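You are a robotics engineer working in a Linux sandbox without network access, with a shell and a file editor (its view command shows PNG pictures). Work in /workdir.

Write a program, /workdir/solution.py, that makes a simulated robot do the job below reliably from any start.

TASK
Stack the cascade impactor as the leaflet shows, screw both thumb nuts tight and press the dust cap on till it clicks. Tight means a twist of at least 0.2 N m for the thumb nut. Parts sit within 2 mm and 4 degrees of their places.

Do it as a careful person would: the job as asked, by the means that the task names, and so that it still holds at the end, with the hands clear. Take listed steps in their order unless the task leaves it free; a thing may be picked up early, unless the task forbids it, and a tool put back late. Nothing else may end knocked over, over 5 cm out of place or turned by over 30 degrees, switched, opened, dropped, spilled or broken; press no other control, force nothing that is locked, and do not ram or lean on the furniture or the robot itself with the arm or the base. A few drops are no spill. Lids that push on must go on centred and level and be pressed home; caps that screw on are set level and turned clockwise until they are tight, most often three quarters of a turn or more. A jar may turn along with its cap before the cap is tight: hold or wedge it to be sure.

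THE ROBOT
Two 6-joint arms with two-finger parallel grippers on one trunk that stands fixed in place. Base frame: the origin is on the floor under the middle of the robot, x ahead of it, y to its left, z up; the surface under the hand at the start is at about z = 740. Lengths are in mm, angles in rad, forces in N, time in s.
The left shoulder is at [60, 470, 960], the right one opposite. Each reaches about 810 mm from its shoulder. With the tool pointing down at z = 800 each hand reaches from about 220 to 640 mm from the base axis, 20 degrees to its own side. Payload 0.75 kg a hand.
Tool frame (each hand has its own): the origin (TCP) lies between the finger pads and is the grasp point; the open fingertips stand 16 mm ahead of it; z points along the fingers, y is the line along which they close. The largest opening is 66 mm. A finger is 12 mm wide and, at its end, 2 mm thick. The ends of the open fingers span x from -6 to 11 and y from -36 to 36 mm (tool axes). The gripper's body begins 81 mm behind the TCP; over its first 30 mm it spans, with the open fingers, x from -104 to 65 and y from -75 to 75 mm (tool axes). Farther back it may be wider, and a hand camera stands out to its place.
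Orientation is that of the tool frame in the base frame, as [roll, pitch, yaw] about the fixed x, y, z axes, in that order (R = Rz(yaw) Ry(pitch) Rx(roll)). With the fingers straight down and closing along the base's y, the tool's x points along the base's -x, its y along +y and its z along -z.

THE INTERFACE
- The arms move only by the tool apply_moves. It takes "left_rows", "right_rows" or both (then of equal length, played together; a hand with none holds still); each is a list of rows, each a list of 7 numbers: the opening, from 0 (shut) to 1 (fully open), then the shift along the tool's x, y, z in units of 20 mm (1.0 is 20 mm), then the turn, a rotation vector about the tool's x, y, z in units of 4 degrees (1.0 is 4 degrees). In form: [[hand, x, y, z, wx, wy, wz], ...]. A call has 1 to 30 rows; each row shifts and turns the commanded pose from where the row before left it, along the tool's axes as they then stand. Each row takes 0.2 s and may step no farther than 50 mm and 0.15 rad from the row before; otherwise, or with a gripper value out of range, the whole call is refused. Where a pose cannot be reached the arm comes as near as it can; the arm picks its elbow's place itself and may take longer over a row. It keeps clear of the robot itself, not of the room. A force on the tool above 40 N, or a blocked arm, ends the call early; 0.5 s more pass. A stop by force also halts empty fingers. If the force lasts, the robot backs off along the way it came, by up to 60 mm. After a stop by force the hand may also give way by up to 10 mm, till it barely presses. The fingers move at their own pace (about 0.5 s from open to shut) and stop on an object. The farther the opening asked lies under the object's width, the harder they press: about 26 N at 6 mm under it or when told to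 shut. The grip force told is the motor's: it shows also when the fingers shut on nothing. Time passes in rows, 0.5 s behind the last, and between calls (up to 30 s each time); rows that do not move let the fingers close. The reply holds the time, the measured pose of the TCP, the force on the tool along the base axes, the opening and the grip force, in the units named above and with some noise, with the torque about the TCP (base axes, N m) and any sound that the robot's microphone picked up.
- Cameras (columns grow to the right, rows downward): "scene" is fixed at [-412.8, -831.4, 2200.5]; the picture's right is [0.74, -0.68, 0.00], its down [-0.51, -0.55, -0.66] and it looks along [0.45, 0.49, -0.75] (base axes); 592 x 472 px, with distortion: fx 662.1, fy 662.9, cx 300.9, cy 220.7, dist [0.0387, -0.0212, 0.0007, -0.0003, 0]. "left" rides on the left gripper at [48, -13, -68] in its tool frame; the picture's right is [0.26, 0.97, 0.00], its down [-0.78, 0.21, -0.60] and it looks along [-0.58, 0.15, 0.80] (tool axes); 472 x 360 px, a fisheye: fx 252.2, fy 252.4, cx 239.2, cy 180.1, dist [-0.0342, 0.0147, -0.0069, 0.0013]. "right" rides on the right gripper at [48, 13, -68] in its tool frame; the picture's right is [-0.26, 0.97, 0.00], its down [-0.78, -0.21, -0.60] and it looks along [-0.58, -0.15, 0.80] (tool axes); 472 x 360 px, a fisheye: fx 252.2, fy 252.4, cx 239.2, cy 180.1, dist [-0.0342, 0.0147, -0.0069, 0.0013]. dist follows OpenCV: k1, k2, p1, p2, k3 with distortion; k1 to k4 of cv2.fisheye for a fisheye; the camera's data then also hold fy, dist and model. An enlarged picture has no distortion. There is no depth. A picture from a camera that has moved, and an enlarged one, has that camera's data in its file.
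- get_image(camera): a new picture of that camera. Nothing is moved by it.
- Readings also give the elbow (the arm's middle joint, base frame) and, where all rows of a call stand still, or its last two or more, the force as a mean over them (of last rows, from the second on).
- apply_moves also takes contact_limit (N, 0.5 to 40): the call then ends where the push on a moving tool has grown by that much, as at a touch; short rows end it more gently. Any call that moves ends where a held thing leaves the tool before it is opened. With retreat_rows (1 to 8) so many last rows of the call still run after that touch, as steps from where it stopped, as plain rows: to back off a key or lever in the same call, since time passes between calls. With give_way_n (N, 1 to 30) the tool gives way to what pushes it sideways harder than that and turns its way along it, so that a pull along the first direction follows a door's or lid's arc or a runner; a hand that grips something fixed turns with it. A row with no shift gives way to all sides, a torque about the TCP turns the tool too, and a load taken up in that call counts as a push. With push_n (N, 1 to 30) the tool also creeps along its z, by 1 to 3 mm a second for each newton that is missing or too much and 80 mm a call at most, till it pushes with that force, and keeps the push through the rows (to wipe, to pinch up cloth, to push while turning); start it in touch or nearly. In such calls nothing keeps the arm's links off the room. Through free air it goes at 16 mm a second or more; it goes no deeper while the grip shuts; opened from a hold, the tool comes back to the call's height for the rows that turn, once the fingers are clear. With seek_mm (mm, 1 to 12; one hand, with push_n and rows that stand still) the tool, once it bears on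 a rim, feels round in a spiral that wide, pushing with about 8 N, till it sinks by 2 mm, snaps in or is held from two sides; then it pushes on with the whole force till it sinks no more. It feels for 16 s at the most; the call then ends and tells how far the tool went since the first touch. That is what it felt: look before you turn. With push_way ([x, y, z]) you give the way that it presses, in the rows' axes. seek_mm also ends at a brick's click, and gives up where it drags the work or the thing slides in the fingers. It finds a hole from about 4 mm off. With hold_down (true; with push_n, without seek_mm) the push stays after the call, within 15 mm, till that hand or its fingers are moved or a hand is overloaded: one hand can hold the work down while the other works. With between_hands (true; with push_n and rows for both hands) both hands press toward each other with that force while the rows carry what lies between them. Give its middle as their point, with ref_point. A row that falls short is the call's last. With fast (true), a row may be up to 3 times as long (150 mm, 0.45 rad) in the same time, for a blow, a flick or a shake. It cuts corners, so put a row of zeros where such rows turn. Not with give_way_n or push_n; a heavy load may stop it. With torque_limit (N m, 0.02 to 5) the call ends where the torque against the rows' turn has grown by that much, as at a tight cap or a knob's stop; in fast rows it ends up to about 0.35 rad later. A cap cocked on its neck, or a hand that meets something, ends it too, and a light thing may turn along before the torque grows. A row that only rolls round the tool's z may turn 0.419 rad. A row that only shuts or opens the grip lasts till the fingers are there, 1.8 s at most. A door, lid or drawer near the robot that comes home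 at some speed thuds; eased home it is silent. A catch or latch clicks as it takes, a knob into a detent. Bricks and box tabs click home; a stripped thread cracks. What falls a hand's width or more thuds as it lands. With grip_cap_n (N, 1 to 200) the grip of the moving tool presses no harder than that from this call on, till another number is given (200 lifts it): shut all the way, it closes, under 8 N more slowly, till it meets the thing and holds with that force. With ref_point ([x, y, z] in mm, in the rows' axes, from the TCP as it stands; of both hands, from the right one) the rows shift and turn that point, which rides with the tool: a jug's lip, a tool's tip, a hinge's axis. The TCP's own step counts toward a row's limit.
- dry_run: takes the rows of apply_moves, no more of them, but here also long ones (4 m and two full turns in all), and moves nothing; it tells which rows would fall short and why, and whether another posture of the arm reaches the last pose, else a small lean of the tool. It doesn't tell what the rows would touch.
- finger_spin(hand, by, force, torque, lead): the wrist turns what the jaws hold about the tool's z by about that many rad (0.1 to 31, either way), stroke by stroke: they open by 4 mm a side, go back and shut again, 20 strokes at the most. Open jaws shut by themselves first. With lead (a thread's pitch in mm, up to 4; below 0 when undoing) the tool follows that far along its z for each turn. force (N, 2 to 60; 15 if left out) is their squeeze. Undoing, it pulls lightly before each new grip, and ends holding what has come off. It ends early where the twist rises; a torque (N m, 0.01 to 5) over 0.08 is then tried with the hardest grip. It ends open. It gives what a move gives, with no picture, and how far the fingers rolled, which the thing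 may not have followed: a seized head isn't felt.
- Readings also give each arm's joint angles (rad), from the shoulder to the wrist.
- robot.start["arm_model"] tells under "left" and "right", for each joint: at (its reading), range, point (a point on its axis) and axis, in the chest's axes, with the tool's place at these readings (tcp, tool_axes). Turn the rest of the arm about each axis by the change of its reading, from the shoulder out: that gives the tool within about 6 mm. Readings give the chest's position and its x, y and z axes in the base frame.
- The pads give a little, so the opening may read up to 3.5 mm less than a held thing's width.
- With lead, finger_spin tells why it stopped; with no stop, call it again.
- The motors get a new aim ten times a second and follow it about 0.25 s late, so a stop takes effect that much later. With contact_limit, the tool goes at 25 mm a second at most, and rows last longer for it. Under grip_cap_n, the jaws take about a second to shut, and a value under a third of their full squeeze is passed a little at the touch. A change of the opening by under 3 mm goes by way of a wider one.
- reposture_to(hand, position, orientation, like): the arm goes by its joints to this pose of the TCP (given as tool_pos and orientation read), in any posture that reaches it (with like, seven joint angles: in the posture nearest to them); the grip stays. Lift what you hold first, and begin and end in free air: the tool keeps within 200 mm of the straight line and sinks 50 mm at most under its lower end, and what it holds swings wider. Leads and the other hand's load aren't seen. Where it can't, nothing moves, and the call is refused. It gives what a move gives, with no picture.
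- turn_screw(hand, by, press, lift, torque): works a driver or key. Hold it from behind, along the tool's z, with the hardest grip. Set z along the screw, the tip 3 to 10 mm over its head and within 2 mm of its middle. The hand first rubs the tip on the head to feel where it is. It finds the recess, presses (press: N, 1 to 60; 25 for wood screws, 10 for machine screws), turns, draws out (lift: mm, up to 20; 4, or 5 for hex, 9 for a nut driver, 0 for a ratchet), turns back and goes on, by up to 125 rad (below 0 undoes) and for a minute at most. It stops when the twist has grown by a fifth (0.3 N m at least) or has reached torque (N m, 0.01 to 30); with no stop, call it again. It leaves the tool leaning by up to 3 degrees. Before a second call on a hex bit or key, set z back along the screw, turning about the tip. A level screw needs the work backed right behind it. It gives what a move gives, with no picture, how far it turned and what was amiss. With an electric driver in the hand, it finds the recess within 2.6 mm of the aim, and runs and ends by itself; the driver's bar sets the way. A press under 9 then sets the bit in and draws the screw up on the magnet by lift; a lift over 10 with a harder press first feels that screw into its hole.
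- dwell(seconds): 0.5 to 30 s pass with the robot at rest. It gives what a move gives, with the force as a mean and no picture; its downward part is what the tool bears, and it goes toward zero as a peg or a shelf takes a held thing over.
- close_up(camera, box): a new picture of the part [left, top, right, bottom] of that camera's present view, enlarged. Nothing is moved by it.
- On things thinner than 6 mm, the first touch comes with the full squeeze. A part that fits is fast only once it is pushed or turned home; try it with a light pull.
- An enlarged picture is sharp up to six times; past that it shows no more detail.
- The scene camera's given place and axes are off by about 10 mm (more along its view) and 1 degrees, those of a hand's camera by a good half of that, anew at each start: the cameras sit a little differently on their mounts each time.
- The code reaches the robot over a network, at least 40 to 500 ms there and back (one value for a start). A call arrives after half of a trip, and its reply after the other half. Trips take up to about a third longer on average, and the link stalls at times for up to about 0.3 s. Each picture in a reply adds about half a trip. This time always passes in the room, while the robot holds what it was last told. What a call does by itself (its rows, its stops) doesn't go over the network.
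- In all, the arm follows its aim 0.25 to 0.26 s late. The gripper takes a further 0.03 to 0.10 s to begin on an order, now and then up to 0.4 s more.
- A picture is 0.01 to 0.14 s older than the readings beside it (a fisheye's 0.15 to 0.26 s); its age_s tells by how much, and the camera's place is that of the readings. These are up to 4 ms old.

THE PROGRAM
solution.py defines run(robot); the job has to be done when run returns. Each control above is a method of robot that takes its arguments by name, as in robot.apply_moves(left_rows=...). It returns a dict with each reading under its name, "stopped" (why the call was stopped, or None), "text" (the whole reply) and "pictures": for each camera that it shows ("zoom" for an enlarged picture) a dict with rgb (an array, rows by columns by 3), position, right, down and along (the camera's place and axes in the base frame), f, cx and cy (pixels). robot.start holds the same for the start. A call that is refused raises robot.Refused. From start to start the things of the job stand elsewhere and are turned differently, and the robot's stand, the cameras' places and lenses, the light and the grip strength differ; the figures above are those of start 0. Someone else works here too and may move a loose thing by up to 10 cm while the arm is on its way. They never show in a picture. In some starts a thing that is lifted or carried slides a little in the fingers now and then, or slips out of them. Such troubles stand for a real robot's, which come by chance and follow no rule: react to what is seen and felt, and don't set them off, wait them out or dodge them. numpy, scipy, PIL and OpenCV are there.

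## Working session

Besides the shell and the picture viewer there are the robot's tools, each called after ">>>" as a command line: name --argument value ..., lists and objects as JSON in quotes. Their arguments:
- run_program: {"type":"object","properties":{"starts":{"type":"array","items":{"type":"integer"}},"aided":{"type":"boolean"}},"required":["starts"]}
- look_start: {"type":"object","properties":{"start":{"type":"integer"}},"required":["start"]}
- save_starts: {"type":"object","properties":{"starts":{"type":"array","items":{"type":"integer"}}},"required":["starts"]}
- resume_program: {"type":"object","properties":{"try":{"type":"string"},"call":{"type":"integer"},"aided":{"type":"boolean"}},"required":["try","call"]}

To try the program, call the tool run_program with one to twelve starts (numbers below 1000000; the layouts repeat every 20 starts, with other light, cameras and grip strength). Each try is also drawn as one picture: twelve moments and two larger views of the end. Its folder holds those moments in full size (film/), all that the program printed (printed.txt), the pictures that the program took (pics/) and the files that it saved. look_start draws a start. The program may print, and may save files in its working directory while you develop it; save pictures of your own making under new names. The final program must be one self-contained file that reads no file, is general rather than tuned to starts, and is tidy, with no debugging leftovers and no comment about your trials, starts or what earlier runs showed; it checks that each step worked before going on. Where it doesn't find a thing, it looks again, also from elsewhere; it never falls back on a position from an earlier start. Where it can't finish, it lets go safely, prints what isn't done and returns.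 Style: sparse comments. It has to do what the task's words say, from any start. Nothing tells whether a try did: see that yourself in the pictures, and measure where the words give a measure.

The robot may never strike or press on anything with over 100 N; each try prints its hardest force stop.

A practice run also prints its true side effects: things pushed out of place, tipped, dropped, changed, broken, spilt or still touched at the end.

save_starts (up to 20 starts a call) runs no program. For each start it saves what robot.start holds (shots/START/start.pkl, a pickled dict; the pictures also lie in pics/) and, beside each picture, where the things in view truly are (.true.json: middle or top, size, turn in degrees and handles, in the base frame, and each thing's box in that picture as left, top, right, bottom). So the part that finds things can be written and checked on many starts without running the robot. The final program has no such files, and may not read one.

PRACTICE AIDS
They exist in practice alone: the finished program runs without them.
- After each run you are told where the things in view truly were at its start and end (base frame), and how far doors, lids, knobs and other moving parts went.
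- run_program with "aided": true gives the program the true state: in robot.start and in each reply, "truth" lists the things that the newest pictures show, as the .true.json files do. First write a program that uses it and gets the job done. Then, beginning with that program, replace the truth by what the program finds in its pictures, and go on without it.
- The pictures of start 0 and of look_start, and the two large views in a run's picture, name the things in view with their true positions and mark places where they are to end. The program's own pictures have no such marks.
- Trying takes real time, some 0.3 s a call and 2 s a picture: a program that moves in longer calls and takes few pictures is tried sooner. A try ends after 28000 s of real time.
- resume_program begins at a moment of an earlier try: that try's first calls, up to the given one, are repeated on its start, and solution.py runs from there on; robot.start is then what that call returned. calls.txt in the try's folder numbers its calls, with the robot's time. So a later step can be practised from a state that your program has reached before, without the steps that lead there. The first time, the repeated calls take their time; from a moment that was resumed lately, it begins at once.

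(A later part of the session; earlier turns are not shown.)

```bash
cd /workdir && cat src/a_geom.py src/b_cam.py src/c_kin.py src/d_shapes.py
```

```text
import numpy as np
from scipy.spatial.transform import Rotation

UP = np.array([0.0, 0.0, 1.0])


def rot(v):
    return Rotation.from_rotvec(v).as_matrix()


def rotvec(R):
    return Rotation.from_matrix(R).as_rotvec()


def unit(v):
    v = np.asarray(v, float)
    return v / np.maximum(np.linalg.norm(v, axis=-1, keepdims=True), 1e-12)


def frame(R=None, p=(0, 0, 0)):
    T = np.eye(4)
    if R is not None:
        T[:3, :3] = R
    T[:3, 3] = p
    return T


def inv(T):
    return frame(T[:3, :3].T, -T[:3, :3].T @ T[:3, 3])


def apply(T, P):
    return np.asarray(P, float) @ T[:3, :3].T + T[:3, 3]
from a_geom import *
import cv2


class View:
    """A picture with its lens; points are in the camera's frame (x right, y down, z ahead)."""

    def __init__(self, pic):
        self.rgb = np.ascontiguousarray(pic['rgb'], np.uint8)
        self.h, self.w = self.rgb.shape[:2]
        self.f = np.array([pic['f'], pic.get('fy', pic['f'])], float)
        self.c = np.array([pic['cx'], pic['cy']], float)
        self.model = pic.get('model')
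        self.dist = np.array(pic.get('dist', np.zeros(5)), float)
        self.told = frame(rot(rotvec(np.c_[pic['right'], pic['down'], pic['along']])), pic['position'])
        self.pose = self.told

    def project(self, P):
        P = np.asarray(P, float)
        k = self.dist
        if self.model == 'fisheye':
            r = np.maximum(np.hypot(P[..., 0], P[..., 1]), 1e-9)
            t = np.minimum(np.arctan2(r, P[..., 2]), 1.6)
            s = t * t
            m = P[..., :2] * (t * (1 + s * (k[0] + s * (k[1] + s * (k[2] + s * k[3])))) / r)[..., None]
        else:
            m = P[..., :2] / np.maximum(P[..., 2:], 1.0)
            if self.model == 'radial':
                s = np.minimum((m * m).sum(-1, keepdims=True), 1.0)
                m = m * (1 + s * (k[0] + s * (k[1] + s * k[4])))
        return m * self.f + self.c

    def ray(self, uv):
        m = (np.asarray(uv, float) - self.c) / self.f
        d = np.maximum(np.linalg.norm(m, axis=-1, keepdims=True), 1e-9)
        k, t = self.dist, d
        if self.model == 'fisheye':
            for _ in range(6):
                s = t * t
                t = d / (1 + s * (k[0] + s * (k[1] + s * (k[2] + s * k[3]))))
            return np.concatenate([m / d * np.sin(t), np.cos(t)], -1)
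        if self.model == 'radial':
            for _ in range(6):
                s = t * t
                t = d / (1 + s * (k[0] + s * (k[1] + s * k[4])))
        return unit(np.concatenate([m / d * t, np.ones_like(d)], -1))

    def pixel(self, P):
        return self.project(apply(inv(self.pose), P))

    def on_level(self, uv, z):
        d = self.ray(uv) @ self.pose[:3, :3].T
        return self.pose[:3, 3] + d * ((z - self.pose[2, 3]) / np.minimum(d[..., 2:], -1e-3))
from a_geom import *

UPPER_ARM, FOREARM, HAND_LENGTH = np.array([59.5, 0.0, 300.0]), 300.0, 199.8
Q_LOW = np.array([-3.05, -1.81, 0.035, -3.05, -1.83, -3.05])
Q_HIGH = np.array([3.05, 1.22, 3.10, 3.05, 2.19, 3.05])
SHOULDER = {'left': np.array([60.0, 470.0, 960.0]), 'right': np.array([60.0, -470.0, 960.0])}


def rot_y(a):
    c, s = np.cos(a), np.sin(a)
    return np.array([[c, 0, s], [0, 1, 0], [-s, 0, c]])


def rot_z(a):
    c, s = np.cos(a), np.sin(a)
    return np.array([[c, -s, 0], [s, c, 0], [0, 0, 1]])


def leaning(heading, lean):
    """Tool axes with the fingers pointing `lean` off straight down, toward `heading`."""
    return rot_z(heading) @ rot_y(np.pi - lean)


def forward(side, q):
    R = rot_z(q[0]) @ rot_y(q[1])
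    elbow = SHOULDER[side] + R @ UPPER_ARM
    R = R @ rot_y(q[2])
    wrist = elbow + FOREARM * R[:, 2]
    R = R @ rot_z(q[3]) @ rot_y(q[4]) @ rot_z(q[5])
    return frame(R, wrist + HAND_LENGTH * R[:, 2])


def elbow_of(side, q):
    return SHOULDER[side] + rot_z(q[0]) @ rot_y(q[1]) @ UPPER_ARM


def inverse(side, T, near=None, margin=0.0):
    """Joint angles for a tool pose (nearest to `near` if given), or None if out of reach."""
    w = T[:3, 3] - HAND_LENGTH * T[:3, 2] - SHOULDER[side]
    d, upper = np.linalg.norm(w), np.linalg.norm(UPPER_ARM)
    if not 120 < d < upper + FOREARM - 0.5 - 100 * margin:
        return None
    line = np.arctan2(np.hypot(w[0], w[1]), w[2])
    q0 = np.arctan2(w[1], w[0])
    q1 = line - np.arccos((upper**2 + d**2 - FOREARM**2) / (2 * upper * d)) - np.arctan2(UPPER_ARM[0], UPPER_ARM[2])
    pitch = line + np.arccos((FOREARM**2 + d**2 - upper**2) / (2 * FOREARM * d))
    M = (rot_z(q0) @ rot_y(pitch)).T @ T[:3, :3]
    q = np.array([q0, q1, pitch - q1, np.arctan2(M[1, 2], M[0, 2]),
                  np.arccos(np.clip(M[2, 2], -1, 1)), np.arctan2(M[2, 1], -M[2, 0])])
    options = [q]
    if near is not None:
        options.append(q * [1, 1, 1, 1, -1, 1] - np.pi * np.sign(q) * [0, 0, 0, 1, 0, 1])
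        options = [min(options, key=lambda o: np.abs(o - near).sum())]
    q = options[0]
    return q if np.all(q > Q_LOW + margin) and np.all(q < Q_HIGH - margin) else None


def joint_axes(side, q):
    """Each joint's axis and a point on it."""
    R = rot_z(q[0]) @ rot_y(q[1] + q[2])
    elbow = elbow_of(side, q)
    wrist = elbow + FOREARM * R[:, 2]
    W = R @ rot_z(q[3]) @ rot_y(q[4])
    return (np.array([UP, R[:, 1], R[:, 1], R[:, 2], W[:, 1], W[:, 2]]),
            np.array([SHOULDER[side], SHOULDER[side], elbow, wrist, wrist, wrist]))
from b_cam import *

SIGHT_STEPS = 0.6 * 1.3 ** np.arange(20)


def circle(x, y, z, r, weight=1.0):
    a = np.linspace(0, 2 * np.pi, int(16 + 2.6 * r), endpoint=False)
    c, s, o = np.cos(a), np.sin(a), np.ones_like(a)
    return np.c_[x + r * c, y + r * s, z * o, -s, c, 0 * o, weight * o]


def segment(a, b, weight=1.0, spacing=2.5):
    a, b = np.array(a, float), np.array(b, float)
    n = int(max(2, np.linalg.norm(b - a) / spacing))
    t = (np.arange(n)[:, None] + 0.5) / n
    return np.c_[a + t * (b - a), np.tile(unit(b - a), (n, 1)), np.full(n, weight)]


def beyond(*excess):
    """Signed distance from a box, given by how far a point lies beyond each pair of its faces."""
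    excess = np.array(excess)
    return np.linalg.norm(np.maximum(excess, 0), axis=0) + np.minimum(excess.max(0), 0)


def distance(solids, P):
    return np.min([s.distance(P) for s in solids], 0)


class Turned:
    """A solid of revolution: its profile (r, z) and the circles (r, z, weight) that show on it."""

    def __init__(self, profile, circles, at=(0, 0)):
        self.profile, self.at = np.array(profile, float), np.array(at, float)
        self.fixed = np.vstack([circle(*at, z, r, w) for r, z, w in circles])
        size = (self.profile.max(0) * 10).astype(int) + 5
        self.section = np.zeros(size[::-1], np.uint8)
        cv2.fillPoly(self.section, [np.round(self.profile * 10).astype(np.int32) + [0, 2]], 1)
        self.section = cv2.erode(self.section, np.ones((3, 3), np.uint8)).astype(bool)

    def edges(self, eye):
        out = [self.fixed]
        d = eye[:2] - self.at
        for (r0, z0), (r1, z1) in zip(self.profile, self.profile[1:]):
            if r0 == r1 and z1 - z0 > 2.5 and np.linalg.norm(d) > r0 + 1:
                for s in (-1, 1):
                    a = np.arctan2(d[1], d[0]) + s * np.arccos(r0 / np.linalg.norm(d))
                    x, y = self.at + r0 * np.array([np.cos(a), np.sin(a)])
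                    out.append(segment((x, y, z0), (x, y, z1), spacing=max(1.0, (z1 - z0) / 30)))
        return np.vstack(out)

    def hides(self, P, D, reach):
        Q = P[:, :2] - self.at
        nearest = -(Q * D[:, :2]).sum(1) / np.maximum((D[:, :2] ** 2).sum(1), 1e-6)
        t = np.c_[np.tile(SIGHT_STEPS, (len(P), 1)), np.maximum(nearest, 0.6)]
        t = np.minimum(t, reach[:, None])
        r = np.hypot(Q[:, :1] + t * D[:, :1], Q[:, 1:] + t * D[:, 1:2])
        rows = np.clip(np.round((P[:, 2:] + t * D[:, 2:]) * 10).astype(int) + 2, 0, len(self.section) - 1)
        return self.section[rows, np.minimum(np.round(r * 10).astype(int), self.section.shape[1] - 1)].any(1)

    def distance(self, P):
        r = np.linalg.norm(P[..., :2] - self.at, axis=-1)
        return np.min([beyond(r - max(r0, r1), np.abs(P[..., 2] - (z0 + z1) / 2) - (z1 - z0) / 2)
                       for (r0, z0), (r1, z1) in zip(self.profile, self.profile[1:]) if z1 > z0], 0)


class Slab:
    """A flat bar on z = 0 with holes (x, r) along its middle."""

    def __init__(self, length, width, height, holes=()):
        self.half, self.height, self.holes = np.array([length, width]) / 2, height, holes
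        corners = [self.half * s for s in ((1, 1), (-1, 1), (-1, -1), (1, -1))]
        out = []
        for a, b in zip(corners, corners[1:] + corners[:1]):
            out += [segment((*a, height), (*b, height)), segment((*a, 0), (*b, 0), 0.4),
                    segment((*a, 0), (*a, height), 0.7)]
        out += [circle(x, 0, height, r, 0.6) for x, r in holes]
        self.fixed = np.vstack(out)

    def edges(self, eye):
        return self.fixed

    def hides(self, P, D, reach):
        X = P[:, None] + np.minimum(SIGHT_STEPS, reach[:, None])[..., None] * D[:, None]
        inside = np.all(np.abs(X[..., :2]) < self.half - 0.1, -1) & (X[..., 2] > 0.1) & (X[..., 2] < self.height - 0.1)
        for x, r in self.holes:
            inside &= np.hypot(X[..., 0] - x, X[..., 1]) > r + 0.1
        return inside.any(1)

    def distance(self, P):
        x, y, z = np.moveaxis(np.abs(P - [0, 0, self.height / 2]), -1, 0)
        return beyond(x - self.half[0], y - self.half[1], z - self.height / 2)


class Placed:
    """Solids set at a pose within a larger assembly."""

    def __init__(self, solids, pose):
        self.solids, self.pose, self.back = solids, pose, inv(pose)

    def edges(self, eye):
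        E = np.vstack([s.edges(apply(self.back, eye)) for s in self.solids])
        return np.c_[apply(self.pose, E[:, :3]), E[:, 3:6] @ self.pose[:3, :3].T, E[:, 6]]

    def hides(self, P, D, reach):
        return np.any([s.hides(apply(self.back, P), D @ self.pose[:3, :3], reach) for s in self.solids], 0)

    def distance(self, P):
        return distance(self.solids, apply(self.back, P))


FINGERTIP = 15.6
# Sections of a finger: distance from the tip, x from and to, y from and to (beyond half the gap).
FINGER = np.array([[0, -1.2, 8.6, 0, 2], [14, -6.2, 11.5, 1.4, 8.2], [28, -11.2, 14.4, 2.8, 14.3],
                   [45, -17.2, 18, 4.5, 21.8], [52, -20.5, 21, 5, 25], [58, -24, 26, 5.3, 27],
                   [68, -29, 29.5, 6.3, 28.5], [76, -27, 27, 7, 29], [90, -21, 21, 7, 29]])


class Fingers:
    """Both fingers in the tool's frame."""

    def __init__(self, gap):
        self.half = max(gap, 0) / 2

    def corner(self, section, x, y, side):
        row = FINGER[section]
        return row[1 + x], side * (self.half + row[3 + y]), FINGERTIP - row[0]

    def sections(self, side):
        return np.array([[self.corner(k, x, y, side) for x in (0, 1) for y in (0, 1)] for k in range(len(FINGER))])

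    def edges(self, eye):
        lines = (((0, 1, 0), (0, 0, 0)), ((0, 0, 0), (3, 0, 0)), ((0, 1, 1), (2, 1, 1)))
        return np.vstack([segment(self.corner(*a, side), self.corner(*b, side), spacing=1.0)
                          for side in (-1, 1) for a, b in lines])

    def hides(self, P, D, reach):
        return np.zeros(len(P), bool)


class SolidFingers(Fingers):
    def hides(self, P, D, reach):
        t = np.maximum(reach[:, None] - np.arange(15, 125, 3.0), 0)
        X = P[:, None] + t[..., None] * D[:, None]
        s, y = FINGERTIP - X[..., 2], np.abs(X[..., 1]) - self.half
        x0, x1, y0, y1 = (np.interp(s, FINGER[:, 0], FINGER[:, k]) for k in range(1, 5))
        return ((s > -1) & (X[..., 0] > x0 - 1) & (X[..., 0] < x1 + 1) & (y > y0 - 0.3) & (y < y1 + 1)).any(1)


def unhidden(solids, P, eye):
    reach = np.linalg.norm(eye - P, axis=1)
    D = (eye - P) / reach[:, None]
    return ~np.any([s.hides(P, D, reach) for s in solids], 0)


def ring(h, marks=()):
    return [Turned([(0, 0), (19.5, 0), (20.5, 1), (20.5, SPIGOT), (24.5, SPIGOT), (25, SPIGOT + 0.5), (25, h - 0.5),
                    (24.5, h), (22.2, h), (21, h - 1.2), (21, h - 5.5), (0, h - 5.5)],
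                   [(24.9, h - 0.4, 1), (24.9, SPIGOT + 0.4, 0.7), (22.2, h, 0.5), (21, h - 1.2, 0.5),
                    (21, h - 5.5, 0.3), *[(r, h - 5.5, 1) for r in marks]])]


SPIGOT, CUP_TOP = 5.0, 40.0
ROD_OFFSET, ROD_SHOULDER, ROD_TOP = 48.0, 169.0, 189.0
RODS = [Turned([(0, 14), (6.5, 14), (6.5, ROD_SHOULDER), (3.9, ROD_SHOULDER), (3.9, ROD_TOP - 1), (3, ROD_TOP),
                (0, ROD_TOP)], [(6.5, 14, 1), (6.5, ROD_SHOULDER, 1), (3.3, ROD_TOP, 1)], (s * ROD_OFFSET, 0))
        for s in (-1, 1)]
SHAPES = {
    'filter': ring(16, [18]),
    'plate': ring(16, [13.5]),
    'stage': ring(19),
    'cone': [Turned([(0, 0), (19.5, 0), (20.5, 1), (20.5, SPIGOT), (25, SPIGOT), (25, 14.2), (19, 17.5), (13, 20.7),
                     (7, 24), (7, 54), (6, 55), (0, 55)], [(25, SPIGOT, 0.7), (25, 14.2, 1), (6.7, 54.3, 1)])],
    'nut': [Turned([(4.3, 0), (7.9, 0), (7.9, 5.8), (13.4, 5.8), (13.4, 14.2), (12.6, 15), (4.3, 15)],
                   [(13.2, 14.5, 1), (4.3, 15, 1.5), (13.4, 6.1, 0.7)])],
    'cap': [Turned([(0, 0), (10, 0), (10, 13.8), (8.8, 15), (0, 15)], [(10, 0, 1), (9.7, 14.2, 1)])],
    'yoke': [Slab(124, 26, 9, [(-ROD_OFFSET, 5.5), (0, 8.7), (ROD_OFFSET, 5.5)])],
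    'base': [Slab(139.8, 89.8, 13.6),
             Turned([(0, 13), (25, 13), (25, CUP_TOP - 0.5), (24.5, CUP_TOP), (22.2, CUP_TOP), (21, CUP_TOP - 1.2),
                     (21, CUP_TOP - 5.5), (0, CUP_TOP - 5.5)],
                    [(25, 14, 1), (24.9, CUP_TOP - 0.4, 1), (21.3, CUP_TOP - 1, 0.3)]), *RODS],
}
```

```bash
cd /workdir && cat src/e_fit.py src/f_colour.py src/g_world.py
```

```text
from d_shapes import *
from collections import namedtuple

Fit = namedtuple('Fit', 'pose information slope match shown')


def sample(image, uv):
    uv = np.asarray(uv, np.float32)
    flat = uv.reshape(-1, uv.shape[-2], 2)
    out = cv2.remap(image, flat[..., 0], flat[..., 1], cv2.INTER_LINEAR, borderMode=cv2.BORDER_REPLICATE)
    return out.reshape(uv.shape[:-1] + image.shape[2:])


def nudge(T, d):
    return frame(rot(d[3:]) @ T[:3, :3], T[:3, 3] + d[:3])


def difference(A, B):
    return np.r_[A[:3, 3] - B[:3, 3], rotvec(A[:3, :3] @ B[:3, :3].T)]


def spread(shift, turn):
    return np.diag(np.square(np.r_[np.broadcast_to(shift, 3), np.broadcast_to(turn, 3)]))


class EdgeView(View):
    """A picture prepared for laying models over its edges."""

    def __init__(self, pic):
        super().__init__(pic)
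        self.smooth = cv2.GaussianBlur(self.rgb.astype(np.float32), (0, 0), 0.7)
        tone = np.log(self.smooth + 25)
        gx, gy = cv2.Sobel(tone, -1, 1, 0) / 8, cv2.Sobel(tone, -1, 0, 1) / 8
        power = (gx * gx + gy * gy).sum(-1)
        self.grain = np.dstack([(gx * gx - gy * gy).sum(-1), 2 * (gx * gy).sum(-1)]) / (power + 0.004)[..., None]
        self.inside = np.zeros((self.h, self.w), np.uint8)
        self.inside[3:-3, 3:-3] = 1
        if self.model == 'fisheye':
            v, u = np.mgrid[:self.h, :self.w]
            self.inside[np.hypot(u - self.c[0], v - self.c[1]) > 0.98 * self.f[0]] = 0
        self.blockers = []

    def shows(self, uv):
        k = np.round(uv).astype(int)
        return self.inside[np.clip(k[..., 1], 0, self.h - 1), np.clip(k[..., 0], 0, self.w - 1)] > 0

    def model_edges(self, solids, T):
        """The edge points of a model that this picture can show, and their share of all that face it."""
        eye = apply(inv(T), self.pose[:3, 3])
        E = np.vstack([s.edges(eye) for s in solids])
        E = E[unhidden(solids, E[:, :3], eye)]
        whole = max(E[:, 6].sum(), 1)
        P = apply(inv(self.pose) @ T, E[:, :3])
        E = E[self.shows(self.project(P)) & (P[:, 2] > 10)]
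        for others, B in self.blockers:
            to_blocker = inv(self.pose @ B) @ T
            E = E[unhidden(others, apply(to_blocker, E[:, :3]), apply(to_blocker, eye))]
        return E, E[:, 6].sum() / whole

    def trace(self, E, T):
        """Pixels and unit normals of model edges."""
        M = inv(self.pose) @ T
        uv = self.project(apply(M, E[:, :3]))
        along = self.project(apply(M, E[:, :3] + 0.2 * E[:, 3:6])) - uv
        return uv, unit(along[:, ::-1] * [1, -1])

    def search(self, solids, T, reach, scales=(1.0,)):
        """Slides the model over the picture; gives the best score and the pose moved there."""
        E = self.model_edges(solids, T)[0]
        E = E[::len(E) // 150 + 1]
        uv, n = self.trace(E, T)
        origin = self.pixel(T[:3, 3])
        wanted = (np.c_[n[:, 0] ** 2 - n[:, 1] ** 2, 2 * n[:, 0] * n[:, 1]] * E[:, 6:]).astype(np.float32)
        pad = 2 * reach + 1
        grain = np.pad(self.grain * self.inside[..., None], ((pad, pad), (pad, pad), (0, 0)))
        windows = np.lib.stride_tricks.sliding_window_view(grain, (pad, pad), (0, 1))
        best = (-1.0, T)
        for scale in scales:
            k = np.round(origin + (uv - origin) * scale).astype(int) + pad - reach
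            k = np.clip(k, 0, [self.w + pad, self.h + pad])
            total = np.einsum('ncvu,nc->vu', windows[k[:, 1], k[:, 0]], wanted)
            v, u = np.unravel_index(total.argmax(), total.shape)
            score = total[v, u] / (E[:, 6].sum() + 5)
            if score > best[0]:
                far = np.linalg.norm(T[:3, 3] - self.pose[:3, 3]) / scale
                best = (score, frame(T[:3, :3], apply(self.pose, self.ray(origin + [u - reach, v - reach]) * far)))
        return best

    def nearest_edges(self, uv, n, width):
        steps = np.arange(-int(5 * width) - 3, int(5 * width) + 4) * 0.5
        line = sample(self.smooth, uv[:, None] + steps[:, None] * n[:, None])
        rise = line[:, 2:] - line[:, :-2]
        level = line[:, 2:-2] + 25
        a, b, c = (np.linalg.norm(r / level, axis=-1) for r in (rise[:, :-2], rise[:, 1:-1], rise[:, 2:]))
        place = steps[2:-2] + 0.25 * (a - c) / np.minimum(a - 2 * b + c, -1e-6)
        strength = np.where((b >= a) & (b > c), b * b / (b * b + 0.004), 0)
        pick = np.arange(len(uv)), (strength * np.sqrt(b) * np.exp(-0.5 * (steps[2:-2] / width) ** 2)).argmax(1)
        offset = np.clip(place[pick], steps[0], steps[-1])
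        g = unit(sample(self.grain, uv + offset[:, None] * n))
        aligned = g[:, 0] * (n[:, 0] ** 2 - n[:, 1] ** 2) + g[:, 1] * 2 * n[:, 0] * n[:, 1]
        return offset, strength[pick] * np.clip(2 * aligned - 0.8, 0, 1)

    def fit(self, solids, T, slack, prior=None, widths=(2.5, 1.5, 1, 1)):
        """Refines a pose on the edges; slack is the covariance of the prior pose (base axes)."""
        prior = T if prior is None else prior
        pull = np.linalg.inv(slack)
        for k, width in enumerate(widths):
            if k % 2 == 0:
                E, shown = self.model_edges(solids, T)
            if len(E) < 15:
                return Fit(T, np.zeros((6, 6)), np.zeros(6), 0.0, 0.0)
            uv, n = self.trace(E, T)
            offset, strength = self.nearest_edges(uv, n, width)
            arm = E[:, :3] @ T[:3, :3].T
            G = np.stack([((self.pixel(arm + T[:3, 3] + 0.1 * e) - uv) * n).sum(1) * 10 for e in np.eye(3)], 1)
            J = np.c_[G, np.cross(arm, G)]
            miss = offset
            for _ in range(4):
                w = E[:, 6] * strength / (1 + (miss / (0.6 * width)) ** 2) ** 2
                H = (J * w[:, None]).T @ J
                step = np.linalg.solve(H + pull, J.T @ (w * offset) + pull @ difference(prior, T))
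                miss = offset - J @ step
            T = nudge(T, step)
        met = E[:, 6] * np.minimum(2 * strength, 1) * np.exp(-0.5 * (miss / width) ** 2)
        return Fit(T, H, J.T @ (w * miss), met.sum() / E[:, 6].sum(), shown)
from e_fit import *
from c_kin import *

TABLE = 740.0
LEAFLET_HALF_WIDTH, LEAFLET_HEIGHT, LEAFLET_LEAN = 210.0, 296.0, np.radians(15)
CELL = 2.0
GRID_X, GRID_Y = np.arange(150, 780, CELL), np.arange(-640, 640, CELL)
GRID = np.stack(np.meshgrid(GRID_X, GRID_Y, indexing='ij'), -1)
# Hue range (degrees) and saturation range in log colour ratios, balanced on the mat.
HUES = {'mat': (185, 255, 0.09, 0.25), 'green': (202, 240, 0.25, 9), 'teal': (160, 200, 0.2, 9),
        'blue': (100, 155, 0.25, 9), 'purple': (40, 90, 0.2, 9), 'red': (340, 380, 0.28, 9),
        'orange': (300, 335, 0.4, 9), 'yellow': (255, 300, 0.23, 9), 'beige': (272, 320, 0.09, 0.23)}


class Plan:
    """A picture laid flat on the table, with each cell sorted by colour."""

    def __init__(self, view, height=12.0):
        uv = view.pixel(np.dstack([GRID, np.full(GRID.shape[:2], TABLE + height)]))
        eye = view.pose[:3, 3]
        self.seen = view.shows(uv) & (sample(view.uncovered, uv) > 0)
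        self.seen &= np.linalg.norm(GRID - eye[:2], axis=-1) < 1.5 * (eye[2] - TABLE)
        tone = np.log(sample(view.smooth, uv) + 6)
        tint, light = tone[..., ::2] - tone[..., 1:2], tone.max(-1)
        mat_tint, mat_light = np.array([-0.17, -0.12]), 5.0
        for width in (0.11, 0.06, 0.04):
            like = self.seen & (np.linalg.norm(tint - mat_tint, axis=-1) < width)
            if like.sum() > 200:
                mat_tint, mat_light = np.median(tint[like], 0), np.median(light[like])
        tint = tint - mat_tint - [0.125, 0.105]
        hue, vivid = np.degrees(np.arctan2(tint[..., 1], tint[..., 0])), np.linalg.norm(tint, axis=-1)
        self.colour = {name: self.seen & ((hue - a) % 360 < b - a) & (vivid > low) & (vivid <= high)
                       for name, (a, b, low, high) in HUES.items()}
        dark = light < mat_light - 0.7
        self.colour['black'] = self.seen & dark & (vivid < 0.2)
        self.colour['grey'] = self.seen & ~dark & (vivid < 0.09)

    def spots(self, zones):
        """Places where every zone (colours, inner and outer radius, share wanted) is met, best first."""
        masks = [np.any([self.colour[c] for c in zone[0].split()], 0) for zone in zones]
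        reach = int(zones[0][2] / CELL) * 2 + 1
        score = 1.0 * (cv2.blur(masks[0] * 1.0, (reach, reach)) > 0.1)
        for mask, (_, inner, outer, share) in zip(masks, zones):
            k = np.arange(60)
            radii = np.sqrt(np.linspace(inner**2, outer**2, len(k))) / CELL
            i, j = np.nonzero(score)
            probes = (np.clip(i[:, None] + np.round(radii * np.cos(2.4 * k)).astype(int), 0, len(GRID_X) - 1),
                      np.clip(j[:, None] + np.round(radii * np.sin(2.4 * k)).astype(int), 0, len(GRID_Y) - 1))
            seen = self.seen[probes].mean(1)
            found = mask[probes].mean(1) / (seen + 0.05)
            score[i, j] *= np.where((found > share) & (seen > 0.55), found, 0)
        score = cv2.GaussianBlur(score, (0, 0), 1.5)
        out = []
        while score.max() > 0.005 and len(out) < 6:
            out.append(GRID[np.unravel_index(score.argmax(), score.shape)])
            score[np.linalg.norm(GRID - out[-1], axis=-1) < 30] = 0
        return out

    def covered(self, near, reach, radius):
        """Places near a point around which no mat shows."""
        free = cv2.distanceTransform((~cv2.medianBlur(self.colour['mat'].astype(np.uint8), 5).astype(bool)).astype(np.uint8),
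                                     cv2.DIST_L2, 3) * CELL
        merit = (self.seen & (free > radius) & (free < radius + 20)) * (reach - np.linalg.norm(GRID - near, axis=-1))
        out = []
        while merit.max() > 0 and len(out) < 8:
            out.append(GRID[np.unravel_index(merit.argmax(), merit.shape)])
            merit[np.linalg.norm(GRID - out[-1], axis=-1) < 18] = 0
        return out

    def bars(self):
        """Middles and directions of long teal patches."""
        count, labels = cv2.connectedComponents(self.colour['teal'].astype(np.uint8))
        out = []
        for k in np.flatnonzero(np.bincount(labels.ravel(), minlength=count) * CELL**2 > 1500):
            if k:
                middle, size, angle = cv2.minAreaRect(GRID[labels == k].astype(np.float32))
                if 105 < max(size) < 150 and min(size) < 45:
                    out.append((np.array(middle), np.radians(angle + 90 * (size[1] > size[0]))))
        return out


def find_leaflet(plans):
    """The leaflet's pose, from the strip of mat that it hides in every picture."""
    mat = sum(p.colour['mat'] * 1.0 for p in plans) / np.clip(sum(p.seen * 1.0 for p in plans), 1, 3)
    mat = np.minimum(mat, 1).astype(np.float32)
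    x, y = np.mgrid[-40:41, -125:126] * CELL
    found = []
    for yaw in np.radians(np.arange(-10, 11, 2)):
        depth, across = x * np.cos(yaw) + y * np.sin(yaw), np.abs(y * np.cos(yaw) - x * np.sin(yaw))
        under = (depth > 0) & (depth < 40) & (across < LEAFLET_HALF_WIDTH)
        around = (depth > -25) & (depth < 40) & (across < LEAFLET_HALF_WIDTH + 25)
        score = cv2.filter2D(mat, -1, (around - 3.0 * under).astype(np.float32), borderType=cv2.BORDER_CONSTANT)
        found.append((score.max(), yaw, *GRID[np.unravel_index(score.argmax(), score.shape)]))
    _, yaw, x, y = max(found)
    return frame(rot_z(yaw), (x, y, TABLE))


Kind = namedtuple('Kind', 'solids count zones radius height width tip_height')


def stage(colour):
    return Kind(SHAPES['stage'], 1, [(colour, 0, 14, 0.6), (colour, 16, 23, 0.6), ('mat', 34, 42, 0.35)], 25, 19, 50, 6.5)


KINDS = {
    'red stage': stage('red'), 'blue stage': stage('blue'), 'yellow stage': stage('yellow'),
    'filter holder': Kind(SHAPES['filter'], 1, [('purple', 19, 25, 0.5), ('mat', 34, 42, 0.35)], 25, 16, 50, 5.5),
    'green stage': stage('green'),
    'yoke bar': Kind(SHAPES['yoke'], 1, None, 63, 9, 26, 2.0),
    'dust cap': Kind(SHAPES['cap'], 1, [('orange', 0, 8, 0.6), ('mat', 20, 27, 0.45)], 10, 15, 20, 4.0),
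    'base': Kind(SHAPES['base'], 1, [('black', 0, 24, 0.35), ('grey', 34, 44, 0.35), ('mat', 85, 100, 0.3)],
                 84, ROD_TOP, 0, 0),
    'inlet cone': Kind(SHAPES['cone'], 1, [('black', 0, 23, 0.6), ('mat', 34, 42, 0.35)], 25, 55, 50, 5.0),
    'collection plate': Kind(SHAPES['plate'], 4, [('beige', 0, 10, 0.5), ('grey black', 16, 24, 0.3),
                                                  ('mat', 34, 42, 0.35)], 25, 16, 50, 5.5),
    'thumb nut': Kind(SHAPES['nut'], 2, [('yellow beige', 6, 12, 0.5), ('mat', 21, 28, 0.5)], 13.5, 15, 27, 5.0),
}
LANDMARKS = ('red stage', 'blue stage', 'yellow stage', 'green stage', 'filter holder', 'yoke bar')
from f_colour import *
import itertools
from harness import note  # dev

# Per arm: joint offsets, sag under weight, the root's pose, the hand's pose, and what is left over nearby.
ARM_ERRORS = np.r_[[0.05] * 6, [0.003, 0.006, 0.015, 0.015], [5.0] * 3, [0.012] * 3, [1.0] * 3, [0.006] * 3,
                   [0.5] * 3, [0.002] * 3]
LEFT_OVER = slice(22, 28)


def weight_torques(side, q):
    axes, points = joint_axes(side, q)
    loads = ((7.8, 0.3 * points[1] + 0.7 * points[2], 2), (7.4, (points[2] + points[3]) / 2, 3),
             (7.8, points[3] + 80 * axes[5], 6))
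    torques = np.zeros(6)
    for weight, place, joints in loads:
        lever = place - points[:joints]
        torques[:joints] += weight * (axes[:joints, 1] * lever[:, 0] - axes[:joints, 0] * lever[:, 1]) / 1000
    return torques


def camera_mount(side):
    s = 1 if side == 'right' else -1
    axes = [[-0.256 * s, -0.7757, -0.577], [0.9667, -0.2053 * s, -0.1528 * s], [0, -0.5967, 0.8024]]
    return frame(rot(rotvec(axes)), [47.7, 12.65 * s, -68.3])


class Thing:
    def __init__(self, name, slot):
        self.name, self.kind, self.slot = name, KINDS[name], slot
        self.solids = list(self.kind.solids)
        self.known = False
        self.loose, self.built_in = True, False


class World:
    """A Kalman filter over both arms' errors and the places of the things on the table."""

    def __init__(self):
        n = len(ARM_ERRORS)
        self.arm_slot = {'left': slice(0, n), 'right': slice(n, 2 * n)}
        names = [name for name, kind in KINDS.items() for _ in range(kind.count)]
        self.things = [Thing(name, slice(2 * n + 3 * k, 2 * n + 3 * k + 3)) for k, name in enumerate(names)]
        self.base = self.named('base')[0]
        self.mount = {side: camera_mount(side) for side in SHOULDER}
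        self.x = np.zeros(2 * n + 3 * len(names))
        self.leaflet = None
        self.loosen()

    def named(self, name):
        return [t for t in self.things if t.name == name]

    def on_table(self):
        return [t for t in self.things if t.known and t.loose]

    def covers(self, thing, point):
        return distance(thing.solids, apply(inv(self.pose(thing)), (*point[:2], TABLE + 7))) < 5

    def loosen(self):
        self.P = np.diag(np.square(np.r_[ARM_ERRORS, ARM_ERRORS, [30, 30, 0.2] * len(self.things)]))
        self.last_q = {}

    def put(self, thing, T, doubt):
        k = thing.slot
        self.x[k], self.P[k], self.P[:, k] = (*T[:2, 3], np.arctan2(T[1, 0], T[0, 0])), 0, 0
        self.P[k, k] = np.diag(np.square([doubt, doubt, doubt / 100]))
        thing.known = True

    def unsettle(self, thing, doubt):
        self.P[thing.slot, thing.slot] += np.diag(np.square([doubt, doubt, doubt / 100]))

    def pose(self, thing):
        x, y, yaw = self.x[thing.slot]
        return frame(rot_z(yaw), (x, y, TABLE))

    def ends(self, side, e):
        root = frame(None, SHOULDER[side]) @ frame(rot(e[13:16]), e[10:13]) @ frame(None, -SHOULDER[side])
        return root, frame(rot(e[19:22]), e[16:19])

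    def bend(self, side, q, e):
        return e[:6] + np.r_[0, e[6:10], 0] * weight_torques(side, q)

    def tool(self, side, q, e=None):
        """The tool's true pose at these joint readings."""
        e = self.x[self.arm_slot[side]] if e is None else e
        root, hand = self.ends(side, e)
        return nudge(root @ forward(side, q + self.bend(side, q, e)) @ hand, e[LEFT_OVER])

    def joints(self, side, T, near=None, margin=0.02):
        """The joint readings at which the tool truly has this pose."""
        e = self.x[self.arm_slot[side]]
        root, hand = self.ends(side, e)
        true = inverse(side, inv(root) @ nudge(T, -e[LEFT_OVER]) @ inv(hand), near)
        if true is None:
            return None
        q = true - self.bend(side, true - e[:6], e)
        straight = np.arctan2(UPPER_ARM[0], UPPER_ARM[2])
        free = np.all(q > Q_LOW + margin) and np.all(q < Q_HIGH - margin)
        return q if free and min(q[2], true[2]) > straight + 0.1 + 2 * margin else None

    def enter(self, view):
        """Lets the left-over error fade with the way travelled since this arm's last picture."""
        side = view.side
        keep = np.exp(-np.linalg.norm(view.q - self.last_q.get(side, view.q + 9)) / 0.7)
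        k = np.arange(len(self.x))[self.arm_slot[side]][LEFT_OVER]
        self.x[k] *= keep
        self.P[k] *= keep
        self.P[:, k] *= keep
        self.P[k, k] += (1.06 - keep**2) * ARM_ERRORS[LEFT_OVER] ** 2
        self.last_q[side] = view.q
        e = self.x[self.arm_slot[side]]
        T = self.tool(side, view.q)
        view.sway = np.stack([difference(self.tool(side, view.q, e + d), T) / d.sum()
                              for d in np.diag(ARM_ERRORS / 100)], 1)
        view.pose = T @ self.mount[side]

    def sensitivity(self, view, thing):
        """How the thing's seeming pose in this picture depends on the state."""
        lever = self.pose(thing)[:3, 3] - (view.pose @ inv(self.mount[view.side]))[:3, 3]
        A = np.zeros((6, len(self.x)))
        A[:, self.arm_slot[view.side]] = -np.r_[view.sway[:3] + np.cross(view.sway[3:].T, lever).T, view.sway[3:]]
        A[[0, 1, 5], thing.slot] = np.eye(3)
        return A

    def block(self, view, thing):
        """Tells the picture what may stand between its camera and this thing."""
        eye, goal = view.pose[:3, 3], self.pose(thing)[:3, 3]
        line = np.linspace(eye, goal, 15)
        view.blockers = list(view.carried)
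        for other in self.on_table():
            T = self.pose(other)
            low = line[line[:, 2] < TABLE + other.kind.height + 5]
            if other is not thing and np.linalg.norm(T[:2, 3] - eye[:2]) < np.linalg.norm((goal - eye)[:2]) + 30 and \
                    np.linalg.norm(low[:, :2] - T[:2, 3], axis=1).min() < other.kind.radius + thing.kind.radius:
                view.blockers.append((other.solids, inv(view.pose) @ T))

    def measure(self, view, thing, start=None):
        """Fits a thing where it is expected, or at `start`."""
        T = self.pose(thing)
        self.block(view, thing)
        A = self.sensitivity(view, thing)
        slack = A @ self.P @ A.T + spread(0.4, 0.004)
        far = np.linalg.norm(T[:3, 3] - view.pose[:3, 3])
        if start is None:
            doubt = np.sqrt(np.linalg.eigvalsh(slack[:3, :3])[-1])
            start = T
            if doubt * view.f[0] / far > 0.8 and thing is not self.base:
                start = view.search(thing.solids, T, int(np.clip(3 * doubt * view.f[0] / far, 3, 16)))[1]
        widths = (4, 3, 2, 1.5, 1, 1) if thing is self.base else (2.5, 1.5, 1, 1)
        return view.fit(thing.solids, start, 2 * slack, T, widths)

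    def absorb(self, view, thing, fit):
        """Takes a fit into the filter, unless it is poor or contradicts what is known."""
        if fit.match < 0.4 or fit.shown < (0.1 if thing is self.base else 0.5):
            return False
        A = self.sensitivity(view, thing)
        floor = spread(0.1, 0.001) if thing is self.base else spread(0.15, 0.01)
        sight = fit.pose[:3, 3] - view.pose[:3, 3]
        floor[:3, :3] += (np.outer(sight, sight) * (0.35 / thing.kind.radius) ** 2 + 0.2**2 * np.eye(3)) * (sight @ sight) / view.f[0] ** 2
        temper = np.linalg.inv(np.eye(6) + fit.information @ floor)
        H = temper @ fit.information
        b = H @ difference(fit.pose, self.pose(thing)) + temper @ fit.slope
        C = A @ self.P @ A.T
        S = np.linalg.inv(np.eye(6) + H @ C)
        if (S @ b) @ (C + floor) @ (S @ b) > 40:
            return False
        gain = self.P @ A.T @ S
        self.x += gain @ b
        self.P -= gain @ H @ A @ self.P
        self.P = (self.P + self.P.T) / 2
        view.pose = self.tool(view.side, view.q) @ self.mount[view.side]
        return True

    def confirm(self, view, thing):
        return self.absorb(view, thing, self.measure(view, thing))

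    def candidates(self, view, plan, thing):
        """Fits of such a thing wherever the picture shows one standing on the table, best first."""
        name, kind, solids = thing.name, thing.kind, thing.solids
        view.blockers = view.carried
        if name == 'yoke bar':
            guesses = [[frame(rot_z(yaw), (*p, TABLE))] for p, yaw in plan.bars()]
        elif name == 'base' and len(solids) > len(kind.solids):
            last = self.pose(thing)
            guesses = [[frame(rot_z(turn) @ last[:3, :3], (*p, TABLE)) for turn in np.radians(np.arange(-40, 41, 4))]
                       for p in plan.covered(last[:2, 3], 125, 38)]
        elif name == 'base':
            eye = view.pose[:3, 3]
            guesses = [[frame(rot_z(yaw), (*(p + (eye[:2] - p) * 12 / (eye[2] - TABLE)), TABLE))
                        for yaw in np.radians(np.arange(0, 180, 4))] for p in plan.spots(kind.zones)[:2]]
        else:
            guesses = [[frame(None, (*p, TABLE))] for p in plan.spots(kind.zones)]
        fits = []
        for group in guesses:
            outline = solids[:2] if name == 'base' else solids
            reach = int((14 if name == 'base' else 8) * view.f[0] / np.linalg.norm(group[0][:3, 3] - view.pose[:3, 3]))
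            T = max((view.search(outline, T, reach, (0.96, 1.0, 1.04)) for T in group), key=lambda found: found[0])[1]
            fit = view.fit(outline, T, spread(8.0, (0.02, 0.02, 0.1)))
            if name == 'base':
                fit = view.fit(solids, fit.pose, spread(8.0, (0.02, 0.02, 0.1)), widths=(4, 3, 2, 1.5, 1, 1))
            if fit.match > 0.42 and fit.shown > 0.6:
                fits.append(fit)
        return sorted(fits, key=lambda fit: -fit.match)

    def anchor(self, view):
        """Ties a picture to the parts that are alone in their colour."""
        self.enter(view)
        plan, to_camera = Plan(view), inv(view.pose)
        found = [(thing, self.candidates(view, plan, thing)) for thing in self.things if thing.name in LANDMARKS]
        for thing, fits in sorted((f for f in found if f[1]), key=lambda f: -f[1][0].match):
            T = view.pose @ to_camera @ fits[0].pose
            was_known = thing.known
            if not was_known:
                self.put(thing, T, 30.0)
            thing.known = self.absorb(view, thing, self.measure(view, thing, T)) or was_known

    def locate(self, views, things):
        """Puts each thing where most of these pictures show one of its kind that is not yet accounted for."""
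        for view in views:
            view.pose = self.tool(view.side, view.q) @ self.mount[view.side]
        plans, sightings = [Plan(view) for view in views], {}
        for thing in things:
            thing.known = False
        for thing in things:
            if thing.name not in sightings:
                sightings[thing.name] = [f for pair in zip(views, plans) for f in self.candidates(*pair, thing)]
            fits = [f for f in sightings[thing.name] if not any(self.covers(t, f.pose[:3, 3]) for t in self.on_table())]
            groups = [[g for g in fits if np.linalg.norm(g.pose[:2, 3] - f.pose[:2, 3]) < 12] for f in fits]
            if groups:
                best = max(groups, key=lambda group: sum(f.match**3 for f in group))
                self.put(thing, max(best, key=lambda f: f.match * f.information[0, 0]).pose, 5.0)
        return plans

    def survey(self, views):
        for view in views:
            self.anchor(view)
        self.leaflet = find_leaflet(self.locate(views, self.things))
        self.loosen()
        for view in views:
            self.update(view)

    def review(self, views):
        """Finds anew what these pictures do not show in its place."""
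        for thing in self.on_table():
            self.unsettle(thing, 1.0)
        seen = [thing for view in views for thing in self.update(view)]
        lost = [thing for thing in self.things if thing.loose and seen.count(thing) < 2]
        note('review', [(t.name, seen.count(t)) for t in self.things if t.loose], 'lost', [t.name for t in lost])  # dev
        if lost:
            self.locate(views, lost)
            for view, thing in itertools.product(views, lost):
                thing.known = thing.known or thing in seen
                if thing.known:
                    self.enter(view)
                    self.confirm(view, thing)
        note('found', [(t.name, t.known, self.x[t.slot]) for t in lost])  # dev

    def update(self, view, first=()):
        """Refines the state on the nearest things in a picture; gives those that it shows where expected."""
        self.enter(view)
        far = {t: np.linalg.norm(self.pose(t)[:3, 3] - view.pose[:3, 3]) for t in self.on_table()}
        near = sorted((t for t in far if far[t] < 460), key=lambda t: (t not in first, far[t]))
        return [t for t in near if self.confirm(view, t)]

    def find_mount(self, views):
        """Where the camera truly sits on the hand, from the outline of the open fingers."""
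        nominal, fits = camera_mount(views[0].side), []
        for view in views:
            view.pose, fingers = nominal, [Fingers(view.gap)]
            T = view.search(fingers, np.eye(4), 45, np.arange(0.84, 1.19, 0.02))[1]
            fits.append(view.fit(fingers, T, spread(5.0, 0.006), np.eye(4)))
        best = max(f.match for f in fits)
        shift = np.median([difference(f.pose, np.eye(4)) for f in fits if f.match >= 0.9 * best], 0)
        self.mount[views[0].side] = inv(nudge(np.eye(4), shift)) @ nominal

    def mask_fingers(self, view):
        to_camera, gap = inv(self.mount[view.side]), view.gap
        view.blockers = view.carried = [([SolidFingers(gap)], to_camera)]
        covered = np.zeros((view.h, view.w), np.uint8)
        for side in (-1, 1):
            rings = Fingers(gap).sections(side)
            rings = np.concatenate([rings, (rings + rings[:, [1, 3, 0, 2]]) / 2], 1)
            for pair in zip(rings, rings[1:]):
                uv = view.project(apply(to_camera, np.vstack(pair)))
                cv2.fillConvexPoly(covered, cv2.convexHull(np.clip(uv, -3000, 3000).astype(np.int32)), 1)
        view.uncovered = 1 - cv2.dilate(covered, np.ones((7, 7), np.uint8))
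```

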